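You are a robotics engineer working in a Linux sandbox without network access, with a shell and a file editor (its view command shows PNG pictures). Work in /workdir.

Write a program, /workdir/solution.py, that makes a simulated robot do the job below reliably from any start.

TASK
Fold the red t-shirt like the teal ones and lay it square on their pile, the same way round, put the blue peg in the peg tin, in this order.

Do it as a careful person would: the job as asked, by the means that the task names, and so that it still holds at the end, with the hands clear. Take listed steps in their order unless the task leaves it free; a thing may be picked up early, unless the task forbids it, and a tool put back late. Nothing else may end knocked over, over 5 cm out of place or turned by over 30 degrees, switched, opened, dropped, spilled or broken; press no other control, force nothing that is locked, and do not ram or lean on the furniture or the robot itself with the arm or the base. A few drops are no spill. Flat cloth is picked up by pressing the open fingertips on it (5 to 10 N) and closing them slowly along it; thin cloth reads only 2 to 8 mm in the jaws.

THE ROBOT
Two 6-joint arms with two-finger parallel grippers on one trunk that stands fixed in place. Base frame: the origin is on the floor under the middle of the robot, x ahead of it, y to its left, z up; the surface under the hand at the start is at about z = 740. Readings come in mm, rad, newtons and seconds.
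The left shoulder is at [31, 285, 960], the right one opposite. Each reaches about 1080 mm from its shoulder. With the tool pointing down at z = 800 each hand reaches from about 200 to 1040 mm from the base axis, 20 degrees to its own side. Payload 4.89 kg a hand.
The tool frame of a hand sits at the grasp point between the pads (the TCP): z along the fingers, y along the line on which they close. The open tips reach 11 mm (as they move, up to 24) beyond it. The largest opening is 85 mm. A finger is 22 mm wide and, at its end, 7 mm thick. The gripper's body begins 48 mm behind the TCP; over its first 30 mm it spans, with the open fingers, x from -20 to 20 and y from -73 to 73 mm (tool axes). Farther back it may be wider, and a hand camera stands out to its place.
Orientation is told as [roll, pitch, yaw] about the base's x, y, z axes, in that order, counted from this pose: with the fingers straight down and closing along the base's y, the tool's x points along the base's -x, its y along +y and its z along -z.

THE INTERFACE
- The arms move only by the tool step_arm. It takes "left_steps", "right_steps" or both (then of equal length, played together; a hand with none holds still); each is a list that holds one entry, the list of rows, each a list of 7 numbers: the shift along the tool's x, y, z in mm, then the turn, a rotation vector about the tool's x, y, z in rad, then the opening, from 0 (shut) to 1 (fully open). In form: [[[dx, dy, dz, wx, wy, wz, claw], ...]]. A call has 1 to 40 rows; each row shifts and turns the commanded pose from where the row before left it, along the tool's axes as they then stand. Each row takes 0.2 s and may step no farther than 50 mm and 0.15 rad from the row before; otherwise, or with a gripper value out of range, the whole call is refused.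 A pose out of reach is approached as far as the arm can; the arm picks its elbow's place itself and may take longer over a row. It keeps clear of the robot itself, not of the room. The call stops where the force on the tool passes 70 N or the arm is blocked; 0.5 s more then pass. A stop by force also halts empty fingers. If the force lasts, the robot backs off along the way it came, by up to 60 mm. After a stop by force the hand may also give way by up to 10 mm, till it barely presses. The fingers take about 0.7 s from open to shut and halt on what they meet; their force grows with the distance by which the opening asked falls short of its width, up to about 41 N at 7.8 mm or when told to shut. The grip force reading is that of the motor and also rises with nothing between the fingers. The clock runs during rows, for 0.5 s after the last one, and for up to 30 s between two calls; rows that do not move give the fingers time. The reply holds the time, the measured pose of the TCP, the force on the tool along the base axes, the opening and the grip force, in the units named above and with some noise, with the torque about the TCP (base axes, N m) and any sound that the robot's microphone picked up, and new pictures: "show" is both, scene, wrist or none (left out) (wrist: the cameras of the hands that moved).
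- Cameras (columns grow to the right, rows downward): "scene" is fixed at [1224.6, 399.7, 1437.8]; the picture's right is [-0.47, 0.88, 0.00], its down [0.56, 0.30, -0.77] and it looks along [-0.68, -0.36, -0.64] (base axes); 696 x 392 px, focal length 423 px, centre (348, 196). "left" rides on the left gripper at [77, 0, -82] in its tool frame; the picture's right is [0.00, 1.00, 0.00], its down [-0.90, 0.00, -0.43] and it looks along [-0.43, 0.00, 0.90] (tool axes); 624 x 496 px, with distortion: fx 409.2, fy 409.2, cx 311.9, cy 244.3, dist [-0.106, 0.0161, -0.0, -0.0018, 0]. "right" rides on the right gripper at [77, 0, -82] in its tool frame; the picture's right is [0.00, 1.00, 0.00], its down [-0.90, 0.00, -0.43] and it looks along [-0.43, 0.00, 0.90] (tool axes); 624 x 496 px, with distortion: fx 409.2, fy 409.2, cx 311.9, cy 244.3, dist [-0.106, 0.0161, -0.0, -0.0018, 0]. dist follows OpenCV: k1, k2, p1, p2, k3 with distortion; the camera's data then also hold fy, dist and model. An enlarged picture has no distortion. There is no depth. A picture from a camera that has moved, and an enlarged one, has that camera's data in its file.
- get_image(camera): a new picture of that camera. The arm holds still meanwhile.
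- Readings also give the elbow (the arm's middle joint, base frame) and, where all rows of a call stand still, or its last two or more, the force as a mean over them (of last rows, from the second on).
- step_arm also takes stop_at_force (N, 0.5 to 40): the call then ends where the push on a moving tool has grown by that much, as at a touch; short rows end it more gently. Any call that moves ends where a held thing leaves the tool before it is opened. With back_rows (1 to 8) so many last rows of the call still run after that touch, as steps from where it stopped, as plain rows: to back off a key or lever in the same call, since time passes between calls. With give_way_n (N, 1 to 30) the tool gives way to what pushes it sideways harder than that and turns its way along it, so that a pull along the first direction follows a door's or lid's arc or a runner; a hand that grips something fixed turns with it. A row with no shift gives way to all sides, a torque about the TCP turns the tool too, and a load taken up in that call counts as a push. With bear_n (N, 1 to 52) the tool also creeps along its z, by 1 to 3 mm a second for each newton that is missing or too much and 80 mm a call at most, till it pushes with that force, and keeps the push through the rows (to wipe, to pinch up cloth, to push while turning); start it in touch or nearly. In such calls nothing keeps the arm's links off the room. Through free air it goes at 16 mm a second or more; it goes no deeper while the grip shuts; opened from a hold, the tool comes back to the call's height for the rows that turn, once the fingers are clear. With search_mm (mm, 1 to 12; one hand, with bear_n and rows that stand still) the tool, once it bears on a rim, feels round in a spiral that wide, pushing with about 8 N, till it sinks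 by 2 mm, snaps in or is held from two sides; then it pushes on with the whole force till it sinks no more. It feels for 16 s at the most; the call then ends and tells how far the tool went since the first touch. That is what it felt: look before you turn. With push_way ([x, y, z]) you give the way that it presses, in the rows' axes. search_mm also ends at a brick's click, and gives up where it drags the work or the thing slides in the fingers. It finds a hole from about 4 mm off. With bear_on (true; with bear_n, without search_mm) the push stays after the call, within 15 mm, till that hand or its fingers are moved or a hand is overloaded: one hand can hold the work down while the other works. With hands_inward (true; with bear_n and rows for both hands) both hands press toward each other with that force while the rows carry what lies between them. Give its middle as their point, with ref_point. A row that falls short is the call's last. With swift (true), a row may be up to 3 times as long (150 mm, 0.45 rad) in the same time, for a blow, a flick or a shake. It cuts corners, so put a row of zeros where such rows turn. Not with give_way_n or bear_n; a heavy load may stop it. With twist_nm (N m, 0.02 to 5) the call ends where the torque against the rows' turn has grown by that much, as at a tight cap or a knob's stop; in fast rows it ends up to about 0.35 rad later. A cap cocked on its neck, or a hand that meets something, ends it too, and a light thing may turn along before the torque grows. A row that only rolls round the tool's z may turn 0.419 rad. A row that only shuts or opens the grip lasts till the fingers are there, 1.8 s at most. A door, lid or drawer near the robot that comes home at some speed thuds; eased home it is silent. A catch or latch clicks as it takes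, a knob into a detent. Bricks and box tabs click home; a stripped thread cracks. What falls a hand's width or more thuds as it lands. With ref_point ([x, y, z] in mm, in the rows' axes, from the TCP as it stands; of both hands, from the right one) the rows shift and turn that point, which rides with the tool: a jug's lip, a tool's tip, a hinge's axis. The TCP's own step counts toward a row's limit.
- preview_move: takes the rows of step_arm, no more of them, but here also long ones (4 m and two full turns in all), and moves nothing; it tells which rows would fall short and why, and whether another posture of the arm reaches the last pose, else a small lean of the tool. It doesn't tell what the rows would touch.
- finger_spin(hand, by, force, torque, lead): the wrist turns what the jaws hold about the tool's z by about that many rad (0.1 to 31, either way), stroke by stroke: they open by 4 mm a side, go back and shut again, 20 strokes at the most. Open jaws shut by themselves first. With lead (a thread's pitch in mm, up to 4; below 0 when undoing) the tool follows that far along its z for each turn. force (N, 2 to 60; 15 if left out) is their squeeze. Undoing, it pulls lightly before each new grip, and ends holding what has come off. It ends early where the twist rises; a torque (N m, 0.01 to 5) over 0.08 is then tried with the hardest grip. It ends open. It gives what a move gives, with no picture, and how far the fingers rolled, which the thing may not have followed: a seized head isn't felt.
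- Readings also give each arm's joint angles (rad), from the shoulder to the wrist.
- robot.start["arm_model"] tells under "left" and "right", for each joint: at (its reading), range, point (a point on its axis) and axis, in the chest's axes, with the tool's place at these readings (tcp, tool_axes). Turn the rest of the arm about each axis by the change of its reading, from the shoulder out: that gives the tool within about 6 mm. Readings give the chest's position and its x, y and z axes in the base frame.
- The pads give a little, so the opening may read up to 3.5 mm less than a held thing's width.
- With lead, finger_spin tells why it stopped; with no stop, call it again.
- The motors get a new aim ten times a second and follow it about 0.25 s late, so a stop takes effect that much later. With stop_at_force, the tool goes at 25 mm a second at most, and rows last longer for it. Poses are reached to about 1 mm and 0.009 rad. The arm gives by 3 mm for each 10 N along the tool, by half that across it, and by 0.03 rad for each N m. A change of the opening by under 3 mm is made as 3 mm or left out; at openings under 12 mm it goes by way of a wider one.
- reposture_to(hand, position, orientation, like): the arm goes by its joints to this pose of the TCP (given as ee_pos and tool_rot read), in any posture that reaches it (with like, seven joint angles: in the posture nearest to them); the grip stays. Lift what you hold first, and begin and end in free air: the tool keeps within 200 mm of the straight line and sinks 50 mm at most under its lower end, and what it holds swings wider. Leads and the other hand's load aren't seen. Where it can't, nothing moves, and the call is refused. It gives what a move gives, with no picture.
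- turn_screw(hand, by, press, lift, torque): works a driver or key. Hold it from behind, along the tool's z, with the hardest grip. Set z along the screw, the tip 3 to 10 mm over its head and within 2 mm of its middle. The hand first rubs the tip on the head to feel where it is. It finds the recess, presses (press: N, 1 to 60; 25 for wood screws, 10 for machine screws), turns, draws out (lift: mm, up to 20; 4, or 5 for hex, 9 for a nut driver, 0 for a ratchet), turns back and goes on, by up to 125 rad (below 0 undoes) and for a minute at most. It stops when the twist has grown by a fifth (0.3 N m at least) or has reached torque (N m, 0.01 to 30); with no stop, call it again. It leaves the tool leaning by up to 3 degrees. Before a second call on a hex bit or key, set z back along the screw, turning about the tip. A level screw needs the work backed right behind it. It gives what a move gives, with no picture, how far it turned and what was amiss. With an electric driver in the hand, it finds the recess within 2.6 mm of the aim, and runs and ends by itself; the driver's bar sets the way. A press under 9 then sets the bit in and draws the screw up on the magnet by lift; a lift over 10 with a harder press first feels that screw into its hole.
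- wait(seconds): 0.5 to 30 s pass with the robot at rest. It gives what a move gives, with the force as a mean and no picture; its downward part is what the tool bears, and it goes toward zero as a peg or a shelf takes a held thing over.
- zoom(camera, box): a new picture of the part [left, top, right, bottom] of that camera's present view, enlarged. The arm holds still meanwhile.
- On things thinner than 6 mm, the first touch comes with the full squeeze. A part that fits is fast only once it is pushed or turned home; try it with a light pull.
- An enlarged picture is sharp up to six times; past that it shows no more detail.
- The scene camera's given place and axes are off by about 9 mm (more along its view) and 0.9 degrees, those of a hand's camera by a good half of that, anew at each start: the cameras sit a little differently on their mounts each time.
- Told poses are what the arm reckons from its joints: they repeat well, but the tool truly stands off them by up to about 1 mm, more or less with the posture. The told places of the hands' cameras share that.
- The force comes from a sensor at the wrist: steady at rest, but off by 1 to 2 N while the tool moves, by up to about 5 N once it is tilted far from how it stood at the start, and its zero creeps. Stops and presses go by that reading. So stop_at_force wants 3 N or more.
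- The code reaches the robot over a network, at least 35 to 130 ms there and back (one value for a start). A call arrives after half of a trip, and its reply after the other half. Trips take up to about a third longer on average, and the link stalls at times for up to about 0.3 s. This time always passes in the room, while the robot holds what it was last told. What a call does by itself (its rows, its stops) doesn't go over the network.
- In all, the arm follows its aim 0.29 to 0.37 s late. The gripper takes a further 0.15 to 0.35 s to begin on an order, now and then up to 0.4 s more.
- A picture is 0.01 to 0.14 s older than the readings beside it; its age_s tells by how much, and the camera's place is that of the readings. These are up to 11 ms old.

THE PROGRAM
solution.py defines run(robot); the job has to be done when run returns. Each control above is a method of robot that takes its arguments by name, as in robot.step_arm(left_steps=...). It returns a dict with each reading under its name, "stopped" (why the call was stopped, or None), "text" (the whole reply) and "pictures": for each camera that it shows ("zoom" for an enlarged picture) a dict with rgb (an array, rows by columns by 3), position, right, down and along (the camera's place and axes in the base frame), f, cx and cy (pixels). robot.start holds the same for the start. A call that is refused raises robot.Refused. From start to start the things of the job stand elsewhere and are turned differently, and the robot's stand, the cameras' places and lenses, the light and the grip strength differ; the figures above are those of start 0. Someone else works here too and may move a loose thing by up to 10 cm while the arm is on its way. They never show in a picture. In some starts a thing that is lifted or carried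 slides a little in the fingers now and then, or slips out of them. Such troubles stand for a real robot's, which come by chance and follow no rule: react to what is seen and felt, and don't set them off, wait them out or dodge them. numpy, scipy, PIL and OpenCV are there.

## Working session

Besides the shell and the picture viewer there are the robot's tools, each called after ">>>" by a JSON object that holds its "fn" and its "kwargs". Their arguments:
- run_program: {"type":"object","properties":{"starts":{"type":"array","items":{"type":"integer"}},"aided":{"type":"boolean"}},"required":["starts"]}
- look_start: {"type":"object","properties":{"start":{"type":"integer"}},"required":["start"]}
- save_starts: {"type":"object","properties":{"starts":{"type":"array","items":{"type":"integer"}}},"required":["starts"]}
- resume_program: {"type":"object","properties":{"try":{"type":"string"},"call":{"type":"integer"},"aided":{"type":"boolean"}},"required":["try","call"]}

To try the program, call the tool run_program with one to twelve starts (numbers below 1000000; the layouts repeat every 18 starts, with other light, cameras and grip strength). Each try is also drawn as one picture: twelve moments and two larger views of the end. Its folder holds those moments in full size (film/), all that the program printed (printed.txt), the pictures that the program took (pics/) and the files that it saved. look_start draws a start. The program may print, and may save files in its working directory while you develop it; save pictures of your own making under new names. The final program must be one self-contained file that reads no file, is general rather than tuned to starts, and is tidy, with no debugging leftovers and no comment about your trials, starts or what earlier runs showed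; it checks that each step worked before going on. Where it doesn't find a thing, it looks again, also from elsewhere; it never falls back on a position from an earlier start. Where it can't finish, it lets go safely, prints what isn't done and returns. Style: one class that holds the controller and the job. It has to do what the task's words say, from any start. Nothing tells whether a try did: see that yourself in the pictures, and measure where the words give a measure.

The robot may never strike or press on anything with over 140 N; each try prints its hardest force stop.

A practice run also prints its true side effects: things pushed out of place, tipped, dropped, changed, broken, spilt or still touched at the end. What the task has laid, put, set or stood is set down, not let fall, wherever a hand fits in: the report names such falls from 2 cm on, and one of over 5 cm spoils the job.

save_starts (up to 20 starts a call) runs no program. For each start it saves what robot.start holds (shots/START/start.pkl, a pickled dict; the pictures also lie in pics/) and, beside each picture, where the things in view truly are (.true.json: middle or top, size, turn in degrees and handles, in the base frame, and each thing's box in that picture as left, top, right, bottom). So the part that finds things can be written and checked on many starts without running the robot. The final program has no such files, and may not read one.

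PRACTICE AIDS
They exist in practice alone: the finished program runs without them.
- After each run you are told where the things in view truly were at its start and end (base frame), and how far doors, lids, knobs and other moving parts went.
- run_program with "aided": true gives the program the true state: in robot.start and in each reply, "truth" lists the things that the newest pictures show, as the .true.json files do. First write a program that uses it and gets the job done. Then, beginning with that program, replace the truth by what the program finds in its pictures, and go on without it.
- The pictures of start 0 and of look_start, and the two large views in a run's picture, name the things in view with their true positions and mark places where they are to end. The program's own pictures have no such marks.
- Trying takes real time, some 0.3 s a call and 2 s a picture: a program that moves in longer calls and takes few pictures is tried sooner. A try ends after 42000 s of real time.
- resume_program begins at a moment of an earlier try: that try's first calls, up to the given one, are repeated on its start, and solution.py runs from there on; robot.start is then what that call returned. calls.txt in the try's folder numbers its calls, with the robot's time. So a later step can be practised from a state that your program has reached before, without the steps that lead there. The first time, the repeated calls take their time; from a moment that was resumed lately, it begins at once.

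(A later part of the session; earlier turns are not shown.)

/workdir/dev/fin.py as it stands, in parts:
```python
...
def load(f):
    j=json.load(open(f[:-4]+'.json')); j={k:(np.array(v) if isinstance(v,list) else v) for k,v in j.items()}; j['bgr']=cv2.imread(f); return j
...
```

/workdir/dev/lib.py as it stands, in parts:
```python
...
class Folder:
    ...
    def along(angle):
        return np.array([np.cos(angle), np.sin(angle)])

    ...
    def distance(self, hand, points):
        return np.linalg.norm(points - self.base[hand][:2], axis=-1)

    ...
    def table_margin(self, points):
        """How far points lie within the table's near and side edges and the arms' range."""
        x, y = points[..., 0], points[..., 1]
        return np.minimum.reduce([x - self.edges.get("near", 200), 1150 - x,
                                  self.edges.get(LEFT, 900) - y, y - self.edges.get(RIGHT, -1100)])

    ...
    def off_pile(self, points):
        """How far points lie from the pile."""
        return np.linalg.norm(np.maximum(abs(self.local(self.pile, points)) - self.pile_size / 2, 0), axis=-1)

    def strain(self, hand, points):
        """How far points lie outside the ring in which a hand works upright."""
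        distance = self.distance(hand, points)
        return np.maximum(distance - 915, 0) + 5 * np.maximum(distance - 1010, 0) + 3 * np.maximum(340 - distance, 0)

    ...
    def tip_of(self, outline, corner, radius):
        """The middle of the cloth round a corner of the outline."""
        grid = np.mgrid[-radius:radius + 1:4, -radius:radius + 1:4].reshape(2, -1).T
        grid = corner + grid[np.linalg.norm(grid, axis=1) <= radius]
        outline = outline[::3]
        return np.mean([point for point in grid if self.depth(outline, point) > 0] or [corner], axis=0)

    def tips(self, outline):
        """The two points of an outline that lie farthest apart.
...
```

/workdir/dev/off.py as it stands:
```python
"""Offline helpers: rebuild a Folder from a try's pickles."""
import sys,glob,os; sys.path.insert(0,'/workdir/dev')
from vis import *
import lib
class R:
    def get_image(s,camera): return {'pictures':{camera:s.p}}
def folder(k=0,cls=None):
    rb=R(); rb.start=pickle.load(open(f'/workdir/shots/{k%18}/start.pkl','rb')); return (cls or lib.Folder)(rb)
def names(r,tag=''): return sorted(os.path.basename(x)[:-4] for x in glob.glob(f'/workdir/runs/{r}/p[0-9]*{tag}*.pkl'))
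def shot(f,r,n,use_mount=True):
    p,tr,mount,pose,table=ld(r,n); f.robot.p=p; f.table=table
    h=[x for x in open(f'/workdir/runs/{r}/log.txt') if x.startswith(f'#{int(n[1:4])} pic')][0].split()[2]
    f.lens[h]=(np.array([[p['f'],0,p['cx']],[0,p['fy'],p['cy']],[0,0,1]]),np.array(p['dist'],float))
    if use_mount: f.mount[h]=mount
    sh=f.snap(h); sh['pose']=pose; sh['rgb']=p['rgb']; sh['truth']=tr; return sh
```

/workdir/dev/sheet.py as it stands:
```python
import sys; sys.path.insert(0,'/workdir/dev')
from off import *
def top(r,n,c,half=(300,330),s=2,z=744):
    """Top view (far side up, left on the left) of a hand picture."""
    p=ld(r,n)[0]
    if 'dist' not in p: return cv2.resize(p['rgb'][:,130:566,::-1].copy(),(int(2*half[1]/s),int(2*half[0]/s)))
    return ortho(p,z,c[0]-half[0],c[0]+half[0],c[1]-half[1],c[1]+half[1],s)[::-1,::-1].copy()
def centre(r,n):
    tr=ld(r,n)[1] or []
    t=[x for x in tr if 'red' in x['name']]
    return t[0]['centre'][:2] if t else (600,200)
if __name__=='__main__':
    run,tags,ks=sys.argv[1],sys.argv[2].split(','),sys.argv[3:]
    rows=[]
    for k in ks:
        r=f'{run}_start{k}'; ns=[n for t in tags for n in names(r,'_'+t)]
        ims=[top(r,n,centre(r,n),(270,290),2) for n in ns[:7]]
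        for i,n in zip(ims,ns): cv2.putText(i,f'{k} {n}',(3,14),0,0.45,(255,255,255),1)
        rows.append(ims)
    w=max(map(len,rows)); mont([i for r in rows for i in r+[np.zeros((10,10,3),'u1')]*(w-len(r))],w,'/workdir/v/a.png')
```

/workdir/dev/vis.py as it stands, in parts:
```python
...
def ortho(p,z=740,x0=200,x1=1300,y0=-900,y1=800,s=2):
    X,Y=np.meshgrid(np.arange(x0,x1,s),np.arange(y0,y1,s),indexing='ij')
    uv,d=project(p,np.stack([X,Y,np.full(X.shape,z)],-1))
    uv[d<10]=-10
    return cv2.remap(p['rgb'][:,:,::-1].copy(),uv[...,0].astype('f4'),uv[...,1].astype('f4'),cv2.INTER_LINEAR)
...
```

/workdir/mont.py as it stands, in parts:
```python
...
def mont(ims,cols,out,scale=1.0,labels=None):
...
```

>>> {"fn": "run_program", "kwargs": {"starts": [0,4,5,7,8,9,10,12,13,14,15,2], "aided": true}}

```text
start 0: the program ran to its end; ended at 372 s after 220 calls; force stops 0; side effects: none; picture: runs/017_start0/film.png
truly, at the start (base frame, mm): red t-shirt middle [842.0, 307.0, 778.0], its own corners (two of the hem, then the upper outer ends) [[819.0, 238.0, 741.0], [829.0, 311.0, 741.0], [948.0, 328.0, 741.0], [746.0, 287.0, 741.0]], the middle of its top edge [876.0, 380.0, 747.0], 19% lying open; blue peg middle [483.0, -414.0, 758.0], turned 110.0 degrees; linen tin top [617.0, -414.0, 754.0], turned 100.0 degrees; peg tin middle [617.0, -414.0, 764.0], turned 100.0 degrees; folded teal t-shirt middle [533.0, -210.0, 781.0], turned -83.0 degrees; linen board middle [539.0, -280.0, 745.0], turned -84.0 degrees; folded teal t-shirt middle [535.0, -214.0, 760.0], turned -86.0 degrees
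truly, at the end (base frame, mm): red t-shirt middle [509.0, -206.0, 804.0], its own corners (two of the hem, then the upper outer ends) [[604.0, -147.0, 801.0], [610.0, -200.0, 804.0], [544.0, -155.0, 801.0], [535.0, -254.0, 804.0]], the middle of its top edge [616.0, -166.0, 803.0], 25% lying open; blue peg middle [610.0, -404.0, 762.0], turned 102.0 degrees; linen tin top [610.0, -404.0, 754.0], turned 102.0 degrees; peg tin middle [610.0, -404.0, 764.0], turned 102.0 degrees; linen board middle [528.0, -273.0, 745.0], turned -82.0 degrees; folded teal t-shirt middle [520.0, -203.0, 781.0], turned -81.0 degrees; folded teal t-shirt middle [522.0, -206.0, 760.0], turned -84.0 degrees
Looking at the shirt again: what the hand held has left it.
survey swing hang_out let_go swing hang_out hang_out hang_out hang_out hang_out hang_out lay_by_hem fold_corner fold_corner fold_sleeve fold_sleeve fold_in_half lay_on_pile take_peg let_go

start 4: the program ran to its end; ended at 303 s after 176 calls; force stops 0; side effects: none; picture: runs/017_start4/film.png
truly, at the start (base frame, mm): red t-shirt middle [716.0, 388.0, 778.0], its own corners (two of the hem, then the upper outer ends) [[732.0, 316.0, 741.0], [703.0, 384.0, 741.0], [798.0, 459.0, 741.0], [644.0, 322.0, 741.0]], the middle of its top edge [710.0, 467.0, 747.0], 18% lying open; blue peg middle [452.0, -405.0, 748.0], turned -141.0 degrees; linen tin top [344.0, -330.0, 754.0], turned 32.0 degrees; folded teal t-shirt middle [452.0, -105.0, 781.0], turned -86.0 degrees; linen board middle [454.0, -175.0, 745.0], turned -88.0 degrees; folded teal t-shirt middle [454.0, -112.0, 760.0], turned -89.0 degrees; peg tin middle [344.0, -330.0, 764.0], turned 32.0 degrees
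truly, at the end (base frame, mm): red t-shirt middle [443.0, -108.0, 803.0], its own corners (two of the hem, then the upper outer ends) [[547.0, -99.0, 801.0], [549.0, -139.0, 802.0], [458.0, -57.0, 800.0], [489.0, -132.0, 805.0]], the middle of its top edge [547.0, -114.0, 805.0], 27% lying open; blue peg middle [343.0, -327.0, 762.0], turned -149.0 degrees; linen tin top [344.0, -330.0, 754.0], turned 32.0 degrees; peg tin middle [344.0, -330.0, 764.0], turned 32.0 degrees; linen board middle [454.0, -175.0, 745.0], turned -88.0 degrees; folded teal t-shirt middle [452.0, -105.0, 781.0], turned -86.0 degrees; folded teal t-shirt middle [454.0, -112.0, 760.0], turned -89.0 degrees
Looking at the shirt again: what the hand held has left it.
survey swing hang_out let_go swing hang_out hang_out lay_by_hem fold_corner fold_corner fold_sleeve fold_sleeve fold_in_half lay_on_pile lay_on_pile take_peg let_go

start 5: the program ran to its end; ended at 252 s after 155 calls; force stops 0; side effects: none; picture: runs/017_start5/film.png
truly, at the start (base frame, mm): red t-shirt middle [706.0, 485.0, 778.0], its own corners (two of the hem, then the upper outer ends) [[688.0, 414.0, 741.0], [693.0, 488.0, 741.0], [810.0, 513.0, 741.0], [612.0, 459.0, 741.0]], the middle of its top edge [735.0, 560.0, 747.0], 18% lying open; blue peg middle [427.0, -268.0, 758.0], turned 51.0 degrees; linen tin top [578.0, -292.0, 754.0], turned -8.0 degrees; folded teal t-shirt middle [522.0, -65.0, 781.0], turned -87.0 degrees; folded teal t-shirt middle [522.0, -72.0, 760.0], turned -90.0 degrees; linen board middle [522.0, -135.0, 745.0], turned -89.0 degrees; peg tin middle [578.0, -292.0, 764.0], turned -8.0 degrees
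truly, at the end (base frame, mm): red t-shirt middle [510.0, -64.0, 805.0], its own corners (two of the hem, then the upper outer ends) [[611.0, -38.0, 806.0], [616.0, -89.0, 797.0], [544.0, -13.0, 801.0], [540.0, -97.0, 816.0]], the middle of its top edge [618.0, -56.0, 806.0], 25% lying open; blue peg middle [579.0, -292.0, 762.0], turned -8.0 degrees; linen tin top [578.0, -292.0, 754.0], turned -8.0 degrees; peg tin middle [578.0, -292.0, 764.0], turned -8.0 degrees; linen board middle [522.0, -135.0, 745.0], turned -89.0 degrees; folded teal t-shirt middle [522.0, -65.0, 781.0], turned -87.0 degrees; folded teal t-shirt middle [522.0, -72.0, 760.0], turned -90.0 degrees
Looking at the shirt again: what the hand held has left it.
survey swing hang_out lay_by_hem let_go hang_out lay_by_hem fold_corner fold_corner fold_sleeve fold_sleeve fold_in_half lay_on_pile take_peg let_go

start 7: the program ran to its end; ended at 490 s after 276 calls; force stops 0; side effects: none; picture: runs/017_start7/film.png
truly, at the start (base frame, mm): red t-shirt middle [743.0, 320.0, 778.0], its own corners (two of the hem, then the upper outer ends) [[757.0, 248.0, 741.0], [730.0, 317.0, 741.0], [826.0, 389.0, 741.0], [669.0, 256.0, 741.0]], the middle of its top edge [738.0, 399.0, 747.0], 19% lying open; blue peg middle [372.0, -373.0, 758.0], turned -101.0 degrees; linen tin top [462.0, -441.0, 753.0], turned -103.0 degrees; peg tin middle [462.0, -443.0, 763.0], turned -103.0 degrees; folded teal t-shirt middle [428.0, -181.0, 781.0], turned -91.0 degrees; linen board middle [425.0, -251.0, 745.0], turned -92.0 degrees; folded teal t-shirt middle [427.0, -191.0, 760.0], turned -93.0 degrees
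truly, at the end (base frame, mm): red t-shirt middle [570.0, 200.0, 747.0], its own corners (two of the hem, then the upper outer ends) [[780.0, 203.0, 752.0], [783.0, 152.0, 757.0], [506.0, 6.0, 749.0], [504.0, 419.0, 746.0]], the middle of its top edge [370.0, 198.0, 745.0], 69% lying open; blue peg middle [371.0, -373.0, 758.0], turned -101.0 degrees; linen tin top [462.0, -441.0, 753.0], turned -103.0 degrees; peg tin middle [462.0, -443.0, 763.0], turned -103.0 degrees; linen board middle [424.0, -251.0, 745.0], turned -92.0 degrees; folded teal t-shirt middle [428.0, -182.0, 781.0], turned -91.0 degrees; folded teal t-shirt middle [426.0, -191.0, 760.0], turned -93.0 degrees
Looking at the shirt again: what the hand held has left it.
out of time
survey swing hang_out lay_by_hem let_go take_off_pile swing hang_out hang_out hang_out hang_out hang_out hang_out hang_out hang_out take_off_pile swing hang_out hang_out lay_by_hem fold_corner fold_corner

start 8: the program ran to its end; ended at 248 s after 162 calls; force stops 0; side effects: none; picture: runs/017_start8/film.png
truly, at the start (base frame, mm): red t-shirt middle [767.0, 304.0, 778.0], its own corners (two of the hem, then the upper outer ends) [[777.0, 231.0, 741.0], [754.0, 302.0, 741.0], [855.0, 367.0, 741.0], [689.0, 245.0, 741.0]], the middle of its top edge [768.0, 384.0, 747.0], 19% lying open; blue peg middle [411.0, -429.0, 757.0], turned 109.0 degrees; linen tin top [548.0, -386.0, 754.0], turned -25.0 degrees; peg tin middle [548.0, -386.0, 764.0], turned -25.0 degrees; folded teal t-shirt middle [464.0, -168.0, 781.0], turned -85.0 degrees; linen board middle [468.0, -238.0, 745.0], turned -86.0 degrees; folded teal t-shirt middle [466.0, -174.0, 760.0], turned -87.0 degrees
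truly, at the end (base frame, mm): red t-shirt middle [459.0, -166.0, 806.0], its own corners (two of the hem, then the upper outer ends) [[552.0, -96.0, 799.0], [557.0, -171.0, 804.0], [484.0, -218.0, 825.0], [512.0, -206.0, 822.0]], the middle of its top edge [565.0, -149.0, 795.0], 27% lying open; blue peg middle [553.0, -388.0, 762.0], turned -24.0 degrees; linen tin top [548.0, -386.0, 754.0], turned -25.0 degrees; peg tin middle [548.0, -386.0, 764.0], turned -25.0 degrees; linen board middle [468.0, -238.0, 745.0], turned -86.0 degrees; folded teal t-shirt middle [464.0, -168.0, 781.0], turned -85.0 degrees; folded teal t-shirt middle [466.0, -174.0, 760.0], turned -87.0 degrees
Looking at the shirt again: what the hand held has left it.
Looking at the shirt again: what the hand held has left it.
Looking for the peg again: what the hand held has left it.
survey swing hang_out lay_by_hem fold_corner let_go fold_corner fold_sleeve fold_sleeve let_go fold_sleeve fold_in_half lay_on_pile take_peg let_go take_peg let_go

start 9: the program ran to its end; ended at 231 s after 142 calls; force stops 0; side effects: none; picture: runs/017_start9/film.png
truly, at the start (base frame, mm): red t-shirt middle [776.0, 338.0, 778.0], its own corners (two of the hem, then the upper outer ends) [[755.0, 268.0, 741.0], [763.0, 342.0, 741.0], [881.0, 362.0, 741.0], [681.0, 316.0, 741.0]], the middle of its top edge [808.0, 412.0, 747.0], 19% lying open; blue peg middle [406.0, -308.0, 758.0], turned 151.0 degrees; linen tin top [571.0, -403.0, 754.0], turned 179.0 degrees; folded teal t-shirt middle [522.0, -155.0, 781.0], turned -92.0 degrees; folded teal t-shirt middle [520.0, -166.0, 760.0], turned -95.0 degrees; linen board middle [517.0, -225.0, 745.0], turned -93.0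 degrees; peg tin middle [571.0, -403.0, 764.0], turned 179.0 degrees
truly, at the end (base frame, mm): red t-shirt middle [455.0, -374.0, 774.0], its own corners (two of the hem, then the upper outer ends) [[593.0, -179.0, 800.0], [512.0, -232.0, 800.0], [478.0, -449.0, 753.0], [446.0, -422.0, 776.0]], the middle of its top edge [433.0, -483.0, 742.0], 31% lying open; blue peg middle [389.0, -310.0, 758.0], turned 116.0 degrees; linen tin top [571.0, -403.0, 754.0], turned 179.0 degrees; peg tin middle [571.0, -403.0, 764.0], turned 179.0 degrees; linen board middle [517.0, -225.0, 745.0], turned -93.0 degrees; folded teal t-shirt middle [497.0, -195.0, 781.0], turned -93.0 degrees; folded teal t-shirt middle [543.0, -163.0, 760.0], turned -93.0 degrees
Looking at the shirt again: what the hand held has left it.
Looking at the shirt again: what the hand held has left it.
Looking at the shirt again: an arm fell short of its aim.
Looking at the shirt again: an arm fell short of its aim.
Looking at the shirt again: an arm fell short of its aim.
Looking at the shirt again: an arm fell short of its aim.
Not done: folding the red t-shirt onto the pile and putting the blue peg in the tin (an arm fell short of its aim).
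survey swing hang_out lay_by_hem fold_corner fold_corner fold_sleeve let_go fold_sleeve fold_sleeve fold_in_half let_go swing swing let_go let_go let_go let_go let_go

start 10: the program ran to its end; ended at 215 s after 133 calls; force stops 1, the hardest at 78 N; side effects: none; picture: runs/017_start10/film.png
truly, at the start (base frame, mm): red t-shirt middle [779.0, 367.0, 778.0], its own corners (two of the hem, then the upper outer ends) [[787.0, 295.0, 741.0], [766.0, 366.0, 741.0], [868.0, 429.0, 741.0], [700.0, 311.0, 741.0]], the middle of its top edge [782.0, 448.0, 747.0], 18% lying open; blue peg middle [460.0, -380.0, 748.0], turned 177.0 degrees; linen tin top [608.0, -333.0, 754.0], turned -98.0 degrees; folded teal t-shirt middle [557.0, -132.0, 781.0], turned -97.0 degrees; folded teal t-shirt middle [554.0, -146.0, 760.0], turned -99.0 degrees; peg tin middle [608.0, -333.0, 764.0], turned -98.0 degrees; linen board middle [546.0, -201.0, 745.0], turned -98.0 degrees
truly, at the end (base frame, mm): red t-shirt middle [543.0, -131.0, 805.0], its own corners (two of the hem, then the upper outer ends) [[600.0, -98.0, 799.0], [624.0, -162.0, 794.0], [616.0, -93.0, 793.0], [580.0, -184.0, 817.0]], the middle of its top edge [672.0, -155.0, 792.0], 29% lying open; blue peg middle [610.0, -333.0, 762.0], turned -98.0 degrees; linen tin top [608.0, -333.0, 754.0], turned -98.0 degrees; peg tin middle [608.0, -333.0, 764.0], turned -98.0 degrees; linen board middle [546.0, -201.0, 745.0], turned -98.0 degrees; folded teal t-shirt middle [557.0, -132.0, 781.0], turned -97.0 degrees; folded teal t-shirt middle [554.0, -146.0, 760.0], turned -99.0 degrees
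Looking at the shirt again: what the hand held has left it.
survey swing hang_out lay_by_hem fold_corner fold_corner fold_sleeve fold_sleeve fold_in_half let_go lay_on_pile take_peg let_go

start 12: the program ran to its end; ended at 230 s after 146 calls; force stops 0; side effects: none; picture: runs/017_start12/film.png
truly, at the start (base frame, mm): red t-shirt middle [752.0, 435.0, 778.0], its own corners (two of the hem, then the upper outer ends) [[765.0, 362.0, 741.0], [739.0, 432.0, 741.0], [836.0, 503.0, 741.0], [677.0, 372.0, 741.0]], the middle of its top edge [748.0, 514.0, 747.0], 19% lying open; blue peg middle [378.0, -349.0, 758.0], turned 104.0 degrees; linen tin top [534.0, -312.0, 754.0], turned -94.0 degrees; folded teal t-shirt middle [468.0, -115.0, 781.0], turned -92.0 degrees; folded teal t-shirt middle [466.0, -126.0, 760.0], turned -95.0 degrees; linen board middle [462.0, -185.0, 745.0], turned -94.0 degrees; peg tin middle [534.0, -312.0, 764.0], turned -94.0 degrees
truly, at the end (base frame, mm): red t-shirt middle [459.0, -117.0, 805.0], its own corners (two of the hem, then the upper outer ends) [[552.0, -95.0, 802.0], [560.0, -140.0, 798.0], [496.0, -81.0, 800.0], [477.0, -158.0, 808.0]], the middle of its top edge [565.0, -118.0, 795.0], 27% lying open; blue peg middle [535.0, -311.0, 762.0], turned 86.0 degrees; linen tin top [534.0, -312.0, 754.0], turned -94.0 degrees; peg tin middle [534.0, -312.0, 764.0], turned -94.0 degrees; linen board middle [462.0, -185.0, 745.0], turned -94.0 degrees; folded teal t-shirt middle [468.0, -115.0, 781.0], turned -92.0 degrees; folded teal t-shirt middle [466.0, -126.0, 760.0], turned -95.0 degrees
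Looking at the shirt again: what the hand held has left it.
survey swing hang_out lay_by_hem fold_corner fold_corner fold_sleeve fold_sleeve fold_in_half lay_on_pile let_go lay_on_pile take_peg let_go

start 13: the program ran to its end; ended at 497 s after 280 calls; force stops 1, the hardest at 70 N; side effects: child pile was pushed out of place; picture: runs/017_start13/film.png
truly, at the start (base frame, mm): red t-shirt middle [757.0, 315.0, 778.0], its own corners (two of the hem, then the upper outer ends) [[786.0, 247.0, 741.0], [745.0, 309.0, 741.0], [823.0, 400.0, 741.0], [698.0, 237.0, 741.0]], the middle of its top edge [735.0, 392.0, 747.0], 19% lying open; blue peg middle [424.0, -362.0, 758.0], turned -18.0 degrees; linen tin top [555.0, -368.0, 754.0], turned -84.0 degrees; folded teal t-shirt middle [455.0, -186.0, 781.0], turned -82.0 degrees; folded teal t-shirt middle [457.0, -189.0, 760.0], turned -85.0 degrees; linen board middle [462.0, -255.0, 745.0], turned -84.0 degrees; peg tin middle [555.0, -368.0, 764.0], turned -84.0 degrees
truly, at the end (base frame, mm): red t-shirt middle [552.0, 167.0, 747.0], its own corners (two of the hem, then the upper outer ends) [[338.0, 220.0, 742.0], [551.0, 392.0, 742.0], [779.0, 148.0, 741.0], [462.0, 15.0, 752.0]], the middle of its top edge [620.0, 13.0, 742.0], 75% lying open; blue peg middle [426.0, -358.0, 758.0], turned -9.0 degrees; linen tin top [557.0, -370.0, 754.0], turned -84.0 degrees; peg tin middle [557.0, -370.0, 764.0], turned -84.0 degrees; folded teal t-shirt middle [422.0, -279.0, 781.0], turned -50.0 degrees; linen board middle [463.0, -256.0, 745.0], turned -84.0 degrees; folded teal t-shirt middle [457.0, -200.0, 760.0], turned -72.0 degrees
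Looking at the shirt again: what the hand held has left it.
Looking at the shirt again: stopped in row 27 (left hand): the force on the tool passed its limit at 70 N (the readings are from after the stop); the commanded pose is now the measured one.
out of time
survey swing hang_out lay_by_hem fold_corner fold_corner fold_sleeve fold_sleeve fold_in_half lay_on_pile let_go swing swing let_go swing take_off_pile swing hang_out hang_out hang_out hang_out hang_out hang_out hang_out hang_out

start 14: the program ran to its end; ended at 239 s after 147 calls; force stops 0; side effects: none; picture: runs/017_start14/film.png
truly, at the start (base frame, mm): red t-shirt middle [766.0, 305.0, 778.0], its own corners (two of the hem, then the upper outer ends) [[739.0, 237.0, 741.0], [753.0, 310.0, 741.0], [873.0, 320.0, 741.0], [669.0, 291.0, 741.0]], the middle of its top edge [804.0, 376.0, 747.0], 19% lying open; blue peg middle [458.0, -348.0, 758.0], turned 86.0 degrees; linen tin top [611.0, -380.0, 754.0], turned -94.0 degrees; folded teal t-shirt middle [546.0, -183.0, 781.0], turned -93.0 degrees; folded teal t-shirt middle [544.0, -194.0, 760.0], turned -95.0 degrees; linen board middle [540.0, -253.0, 745.0], turned -94.0 degrees; peg tin middle [611.0, -380.0, 764.0], turned -94.0 degrees
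truly, at the end (base frame, mm): red t-shirt middle [538.0, -184.0, 803.0], its own corners (two of the hem, then the upper outer ends) [[633.0, -155.0, 802.0], [633.0, -215.0, 804.0], [578.0, -157.0, 804.0], [563.0, -242.0, 805.0]], the middle of its top edge [648.0, -184.0, 796.0], 28% lying open; blue peg middle [611.0, -378.0, 762.0], turned 85.0 degrees; linen tin top [611.0, -380.0, 754.0], turned -94.0 degrees; peg tin middle [611.0, -380.0, 764.0], turned -94.0 degrees; linen board middle [540.0, -253.0, 745.0], turned -94.0 degrees; folded teal t-shirt middle [546.0, -183.0, 781.0], turned -93.0 degrees; folded teal t-shirt middle [544.0, -194.0, 760.0], turned -95.0 degrees
Looking at the shirt again: what the hand held has left it.
survey swing hang_out lay_by_hem fold_corner fold_corner fold_sleeve fold_sleeve fold_in_half lay_on_pile let_go lay_on_pile take_peg let_go

start 15: the program ran to its end; ended at 258 s after 157 calls; force stops 0; side effects: none; picture: runs/017_start15/film.png
truly, at the start (base frame, mm): red t-shirt middle [813.0, 454.0, 778.0], its own corners (two of the hem, then the upper outer ends) [[833.0, 383.0, 741.0], [801.0, 450.0, 741.0], [891.0, 529.0, 741.0], [744.0, 384.0, 741.0]], the middle of its top edge [802.0, 533.0, 747.0], 19% lying open; blue peg middle [394.0, -206.0, 758.0], turned -125.0 degrees; linen tin top [533.0, -228.0, 754.0], turned 126.0 degrees; folded teal t-shirt middle [557.0, -16.0, 781.0], turned -104.0 degrees; folded teal t-shirt middle [553.0, -25.0, 760.0], turned -107.0 degrees; linen board middle [537.0, -83.0, 745.0], turned -106.0 degrees; peg tin middle [533.0, -228.0, 764.0], turned 126.0 degrees
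truly, at the end (base frame, mm): red t-shirt middle [549.0, -14.0, 805.0], its own corners (two of the hem, then the upper outer ends) [[655.0, 14.0, 801.0], [635.0, -49.0, 803.0], [599.0, 20.0, 804.0], [564.0, -75.0, 812.0]], the middle of its top edge [652.0, -47.0, 796.0], 26% lying open; blue peg middle [532.0, -228.0, 762.0], turned -54.0 degrees; linen tin top [533.0, -228.0, 754.0], turned 126.0 degrees; peg tin middle [533.0, -228.0, 764.0], turned 126.0 degrees; linen board middle [537.0, -83.0, 745.0], turned -106.0 degrees; folded teal t-shirt middle [557.0, -16.0, 781.0], turned -104.0 degrees; folded teal t-shirt middle [553.0, -25.0, 760.0], turned -107.0 degrees
Looking at the shirt again: what the hand held has left it.
Looking for the peg again: what the hand held has left it.
survey swing let_go swing hang_out lay_by_hem fold_corner fold_corner fold_sleeve fold_sleeve fold_in_half lay_on_pile take_peg let_go take_peg let_go

start 2: the program ran to its end; ended at 498 s after 273 calls; force stops 0; side effects: none; picture: runs/017_start2/film.png
truly, at the start (base frame, mm): red t-shirt middle [810.0, 512.0, 778.0], its own corners (two of the hem, then the upper outer ends) [[809.0, 439.0, 741.0], [796.0, 512.0, 741.0], [904.0, 565.0, 741.0], [725.0, 464.0, 741.0]], the middle of its top edge [820.0, 592.0, 747.0], 18% lying open; blue peg middle [429.0, -199.0, 758.0], turned -175.0 degrees; linen tin top [543.0, -253.0, 754.0], turned -18.0 degrees; folded teal t-shirt middle [562.0, -36.0, 781.0], turned -95.0 degrees; folded teal t-shirt middle [560.0, -49.0, 760.0], turned -97.0 degrees; linen board middle [554.0, -106.0, 745.0], turned -96.0 degrees; peg tin middle [543.0, -253.0, 764.0], turned -18.0 degrees
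truly, at the end (base frame, mm): red t-shirt middle [585.0, 342.0, 745.0], its own corners (two of the hem, then the upper outer ends) [[830.0, 450.0, 742.0], [761.0, 161.0, 752.0], [424.0, 128.0, 744.0], [513.0, 596.0, 748.0]], the middle of its top edge [462.0, 358.0, 742.0], 89% lying open; blue peg middle [429.0, -199.0, 758.0], turned -175.0 degrees; linen tin top [543.0, -253.0, 754.0], turned -18.0 degrees; peg tin middle [543.0, -253.0, 764.0], turned -18.0 degrees; linen board middle [554.0, -106.0, 745.0], turned -96.0 degrees; folded teal t-shirt middle [562.0, -36.0, 781.0], turned -95.0 degrees; folded teal t-shirt middle [560.0, -49.0, 760.0], turned -97.0 degrees
Looking at the shirt again: what the hand held has left it.
out of time
survey swing hang_out lay_by_hem let_go hang_out lay_by_hem lay_by_hem lay_by_hem lay_by_hem lay_by_hem lay_by_hem lay_by_hem lay_by_hem lay_by_hem lay_by_hem lay_by_hem lay_by_hem lay_by_hem lay_by_hem
```

```bash
cd /workdir; cp solution_016.py solution.py; cat > dev/seq.py <<'E'
"""Top views of the shirt before each step of a spied try."""
import sys; sys.path.insert(0,'/workdir/dev')
from sheet import *
def seq(r):
    out=[]; last=[]
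    for l in open(f'/workdir/runs/{r}/log.txt'):
        w=l.split()
        if len(w)>2 and w[1]=='pic' and w[2]!='scene': last.append(int(w[0][1:]))
        if w[0]=='STEP' and last and w[1] not in('let_go',): out.append((last,w[1])); last=[]
        if w[0]=='FAULT': out.append((None,'FAULT'))
    if last: out.append((last,'end'))
    return out
def tile(r,ns,label,s=3.2):
    st=pickle.load(open(f'/workdir/runs/{r}/s{ns[-1]:03d}.pkl','rb')); c=(st['edges']['near']+310,st['edges']['left']-380)
    im=None
    for n in ns[-3:]:
        n=[x for x in names(r) if int(x[1:4])==n][0]; t=top(r,n,c,(350,470),s); p=ld(r,n)[0]
        mk=dict(p,rgb=np.full(p['rgb'].shape,255,'u1')); mk['rgb'][292:,:202]=0; mk['rgb'][292:,422:]=0
        m=ortho(mk,744,c[0]-350,c[0]+350,c[1]-470,c[1]+470,s)[::-1,::-1,0]>250
        if im is None: im=np.zeros_like(t)
        im[m]=t[m]
    cv2.putText(im,f'{r[9:]} {ns[-1]} {label}',(3,14),0,0.45,(255,255,255),1); return im
if __name__=='__main__':
    ims=[]
    for a in sys.argv[2:]:
        k,*lim=a.split(':'); r=f'{sys.argv[1]}_start{k}'; q=seq(r)
        i=[j for j,x in enumerate(q) if x[1]=='FAULT']; q=q[i[0]-1:] if i else q
        q=[x for x in q if x[0] and x[1]!='take_peg']
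        if lim: q=q[int(lim[0]):int(lim[1])]
        ims+=[tile(r,*x) for x in q]
    mont(ims,6,'/workdir/v/a.png')
E
python dev/seq.py 017 0:0:10 7:0:16 2:0:4
```

```text
(no output)
```

View /workdir/v/a.png

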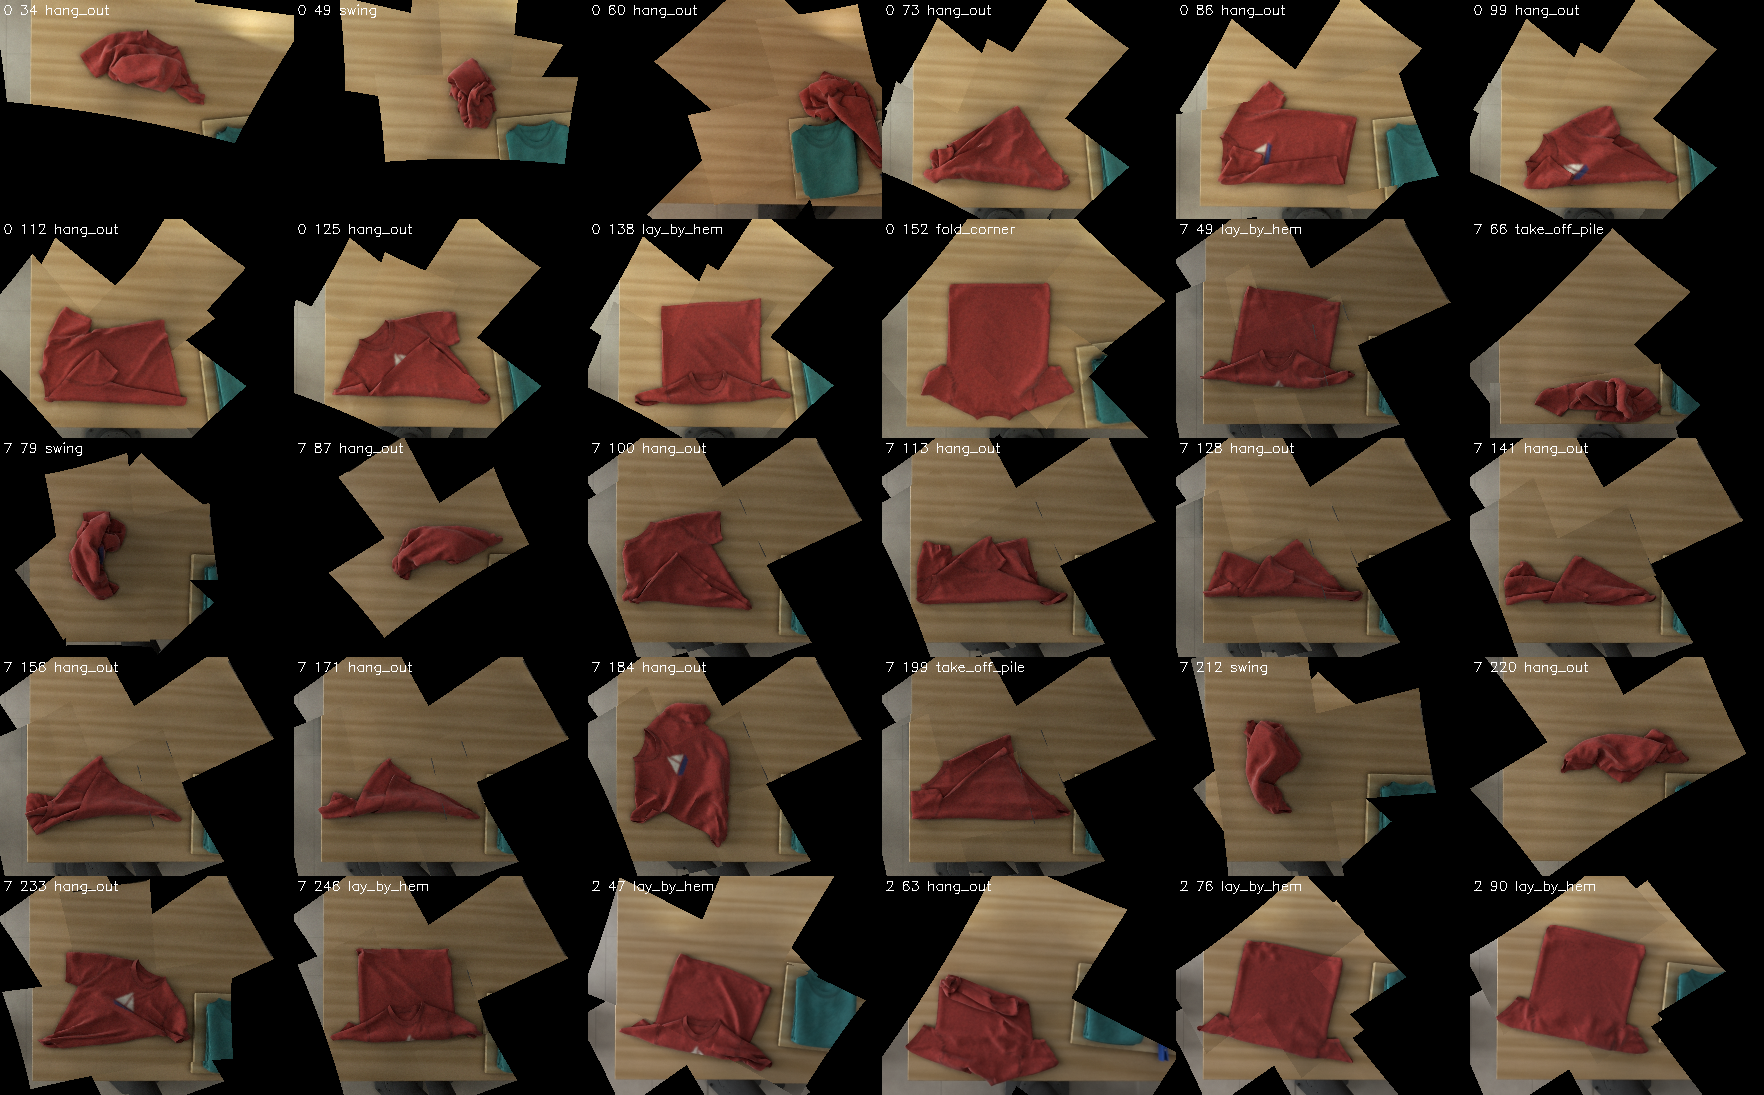

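```bash
cd /workdir; python dev/seq.py 017 9:0:9 13:0:9 8:0:7 10:0:3 4:7:12; grep -n "FAULT" -A28 runs/017_start10/log.txt | cut -c1-230 | head -30
```

```text
101:FAULT ('fold_in_half', 1, 1, 0.7, 'right')
102-#92 t=149.7 real 2428 n=4 r [482, 216, 865] F [1.1, -0.6, 0.0] w 0.0;
103-STEP let_go 150
104-#93 t=150.7 real 2459 n=1 l [497, 321, 860] F [0.4, 0.3, 0.3] w 3.1;
105-#94 t=155.2 real 2618 n=19 l [498, 321, 779] F [0.2, 0.0, 2.5] w 3.1; stopped in row 19 (left hand): the force on the tool changed by as much as was asked; the commanded pose now lies on the row's line, as far along as the too
106-#95 t=157.0 real 2687 n=5 l [492, 325, 877] F [-1.9, 0.5, -1.7] w 34.0; stops so far: 1, the hardest at 78 N stopped in row 5 (right hand): the force on the tool passed its limit at 78 N (the readings are from after the stop) 
107-#96 t=158.3 real 2691 n=3 r [482, 217, 951] F [-0.2, -0.8, 0.1] w 34.0; stops so far: 1, the hardest at 78 N
108-#97 t=159.8 real 2696 n=4 r [477, -300, 1016] F [1.1, -0.4, 0.2] w 34.0; stops so far: 1, the hardest at 78 N
109-#98 t=162.8 real 2703 n=4 l [581, 211, 1165] F [-0.4, -0.6, -0.1] w 84.8; stops so far: 1, the hardest at 78 N
110-#99 pic left let-go [[447, 301, 753], [424, 278, 751], [475, 306, 754], [470, 217, 749]] [389, 262, 742] 786
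111-#100 t=164.2 real 2708 n=2 l [481, 316, 1000] F [-0.1, -0.3, -0.4] w 84.8; stops so far: 1, the hardest at 78 N
112-#101 t=166.1 real 2712 n=2 r [552, -81, 1086] F [-0.6, -0.1, 0.4] w 85.2; stops so far: 1, the hardest at 78 N
113-#102 pic right let-go [[447, 301, 753], [424, 278, 751], [475, 306, 754], [470, 217, 749]] [389, 262, 742] 786
114-STEP lay_on_pile 166
115-#103 t=168.1 real 2726 n=6 l [608, 302, 797] F [-0.6, 0.1, -0.1] w 43.9; r [592, 190, 799] F [0.8, 0.1, 0.8] w 44.4; stops so far: 1, the hardest at 78 N
116-#104 t=169.4 real 2774 n=3 l [608, 302, 768] F [-0.9, 0.6, 1.1] w 43.9; r [593, 190, 770] F [0.5, 0.0, 1.7] w 44.4; stops so far: 1, the hardest at 78 N
117-#105 t=170.9 real 2851 n=4 l [587, 305, 774] F [0.9, -1.0, 3.8] w 7.2; r [571, 193, 775] F [0.4, 0.8, 3.0] w 6.8; stops so far: 1, the hardest at 78 N
118-#106 t=174.0 real 2993 n=12 l [413, 336, 1057] F [-0.6, -1.1, -0.5] w 7.2; r [396, 220, 1057] F [0.7, 0.7, 0.1] w 6.8; stops so far: 1, the hardest at 78 N
119-#107 t=178.0 real 3164 n=16 l [676, -87, 1007] F [0.6, -1.7, -0.2] w 7.2; r [661, -202, 1003] F [1.0, -0.5, 0.3] w 6.8; stops so far: 1, the hardest at 78 N
120-#108 t=181.7 real 3383 n=15 l [461, -67, 829] F [1.9, -0.6, 1.7] w 7.2; r [449, -180, 824] F [2.1, -2.0, 3.1] w 6.8; stops so far: 1, the hardest at 78 N
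121-#109 t=183.6 real 3448 n=6 l [447, -62, 921] F [1.0, -0.2, -0.9] w 44.4; r [433, -178, 915] F [1.5, -1.6, 0.9] w 43.9; stops so far: 1, the hardest at 78 N
122-#110 t=185.1 real 3452 n=4 l [481, 353, 1010] F [0.2, 0.1, 0.0] w 44.4; stops so far: 1, the hardest at 78 N
123-#111 t=187.2 real 3457 n=3 r [550, -78, 1226] F [0.1, -0.7, 0.7] w 85.2; stops so far: 1, the hardest at 78 N
124-#112 pic right lay-on-pile [[600, -98, 799], [624, -162, 794], [616, -93, 793], [580, -184, 817]] [672, -155, 792] 828
125-#113 t=188.8 real 3462 n=3 r [601, -281, 916] F [0.1, 0.0, 0.2] w 85.2; stops so far: 1, the hardest at 78 N
126-#114 pic right lay-on-pile [[600, -98, 799], [624, -162, 794], [616, -93, 793], [580, -184, 817]] [672, -155, 792] 828
127-STEP take_peg 189
128-#115 t=190.9 real 3469 n=2 r [459, -325, 917] F [-0.3, -0.5, 0.3] w 85.2; stops so far: 1, the hardest at 78 N
129-#116 pic right take-peg [[600, -98, 799], [624, -162, 794], [616, -93, 793], [580, -184, 817]] [672, -155, 792] 828
```

View /workdir/v/a.png

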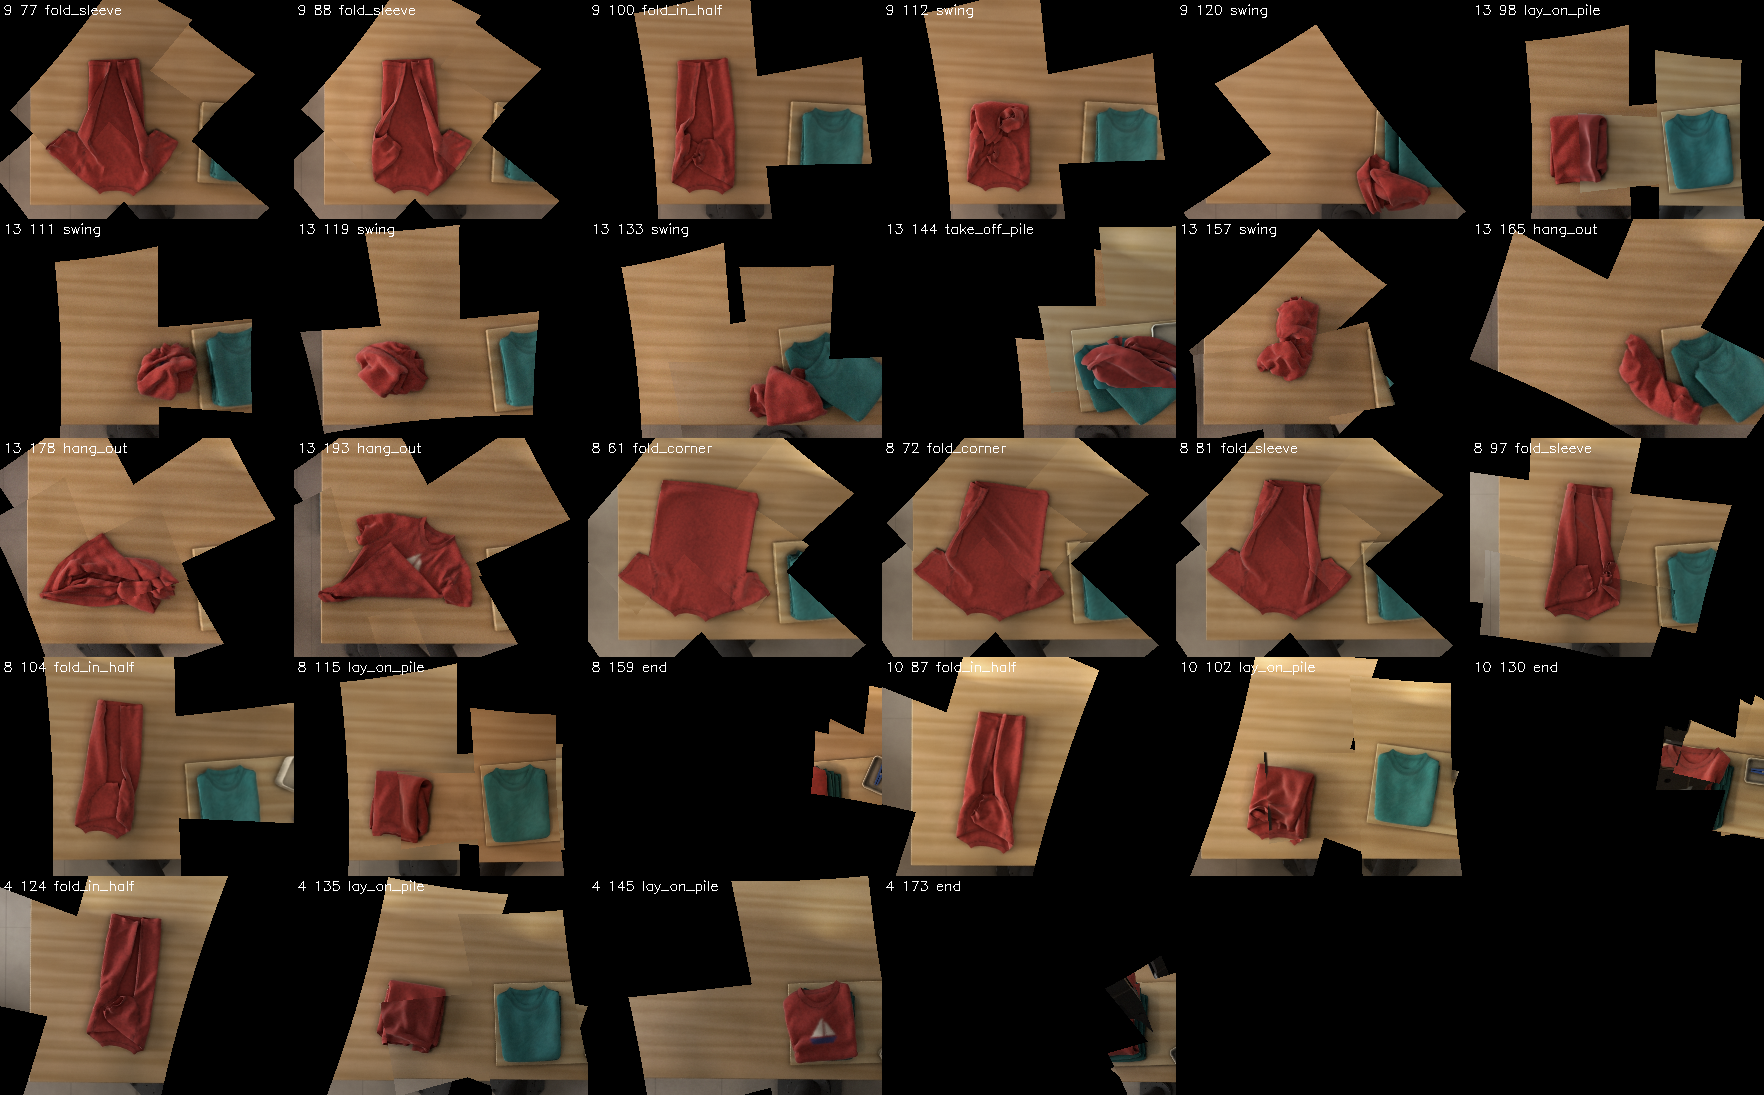

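```bash
cd /workdir; cat > dev/states.py <<'E'
"""Recorded (run, step, state before the step) of spied tries."""
import sys; sys.path.insert(0,'/workdir/dev')
from seq import *
def states(pattern,steps):
    for d in sorted(glob.glob(f'/workdir/runs/{pattern}')):
        r=os.path.basename(d); k=int(r.split('start')[1])
        if not os.path.exists(d+'/log.txt'): continue
        prev=None
        for ns,label in seq(r):
            if ns and label in steps:
                later=sorted(int(os.path.basename(x)[1:4]) for x in glob.glob(d+'/s[0-9]*.pkl') if int(os.path.basename(x)[1:4])>ns[-1])
                if later:
                    st=pickle.load(open(f'{d}/s{ns[-1]:03d}.pkl','rb')); st['outline']=pickle.load(open(f'{d}/s{later[0]:03d}.pkl','rb'))['seen']['shirt']
                    yield r,k,ns[-1],prev,label,st
            prev=label
def restore(k,st,cls=None):
    f=folder(k,cls)
    for key in('table','edges','pile','pile_size','pile_top','place','mount'): setattr(f,key,st[key])
    f.seen={'shirt':st['outline']}; return f
E
python - <<'E'
import sys; sys.path.insert(0,'dev')
from states import *
import itertools
for pat in('013_*','015_*','017_*'):
  for r,k,n,prev,label,st in states(pat,('swing','hang_out')):
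    f=restore(k,st); o=st['outline']
    right,left=sorted((f.tip_of(o,t,30) for t in f.tips(o)),key=lambda p:p[1])
    if label=='hang_out':
        if prev=='swing' and n<45: print('   ',r,n,'hang: outline off pile %.0f'%f.off_pile(o).min(),'table %.0f'%f.table_margin(o).min(),'apart %.0f'%np.linalg.norm(left-right),'L reach %.0f'%f.distance('left',left))
        continue
    near,far=sorted((left,right),key=lambda p:p[0]); choices=[(far,near,-1.65,0),(near,far,1.65,250)]
    def cost(option):
        (_,pivot,direction,s),miss,length=option; spot=pivot+length*f.along(direction+miss)
        return 6*max(75-f.off_pile(spot),0)+6*max(50-f.table_margin(spot),0)+f.strain('right',spot)+f.strain('left',spot)+80*abs(miss)-length+s
    (tip,pivot,d,s),miss,length=min(itertools.product(choices,np.linspace(-0.75,0.55,14),range(290,366,15)),key=cost)
    goal=pivot+length*f.along(d+miss); line=np.linspace(pivot,goal,12)
    print(r,n,'swing opt',s,'apart %.0f'%np.linalg.norm(tip-pivot),'line off pile %.0f'%f.off_pile(line).min(),'goal margin %.0f'%f.table_margin(goal),'L reach tip %.0f goal %.0f'%(f.distance('left',tip),f.distance('left',goal)))
E
```

```text
Traceback (most recent call last):
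  File "<stdin>", line 5, in <module>
  File "/workdir/dev/states.py", line 9, in states
    for ns,label in seq(r):
                    ~~~^^^
  File "/workdir/dev/seq.py", line 9, in seq
    if w[0]=='STEP' and last and w[1] not in('let_go',): out.append((last,w[1])); last=[]
       ~^^^
IndexError: list index out of range
```

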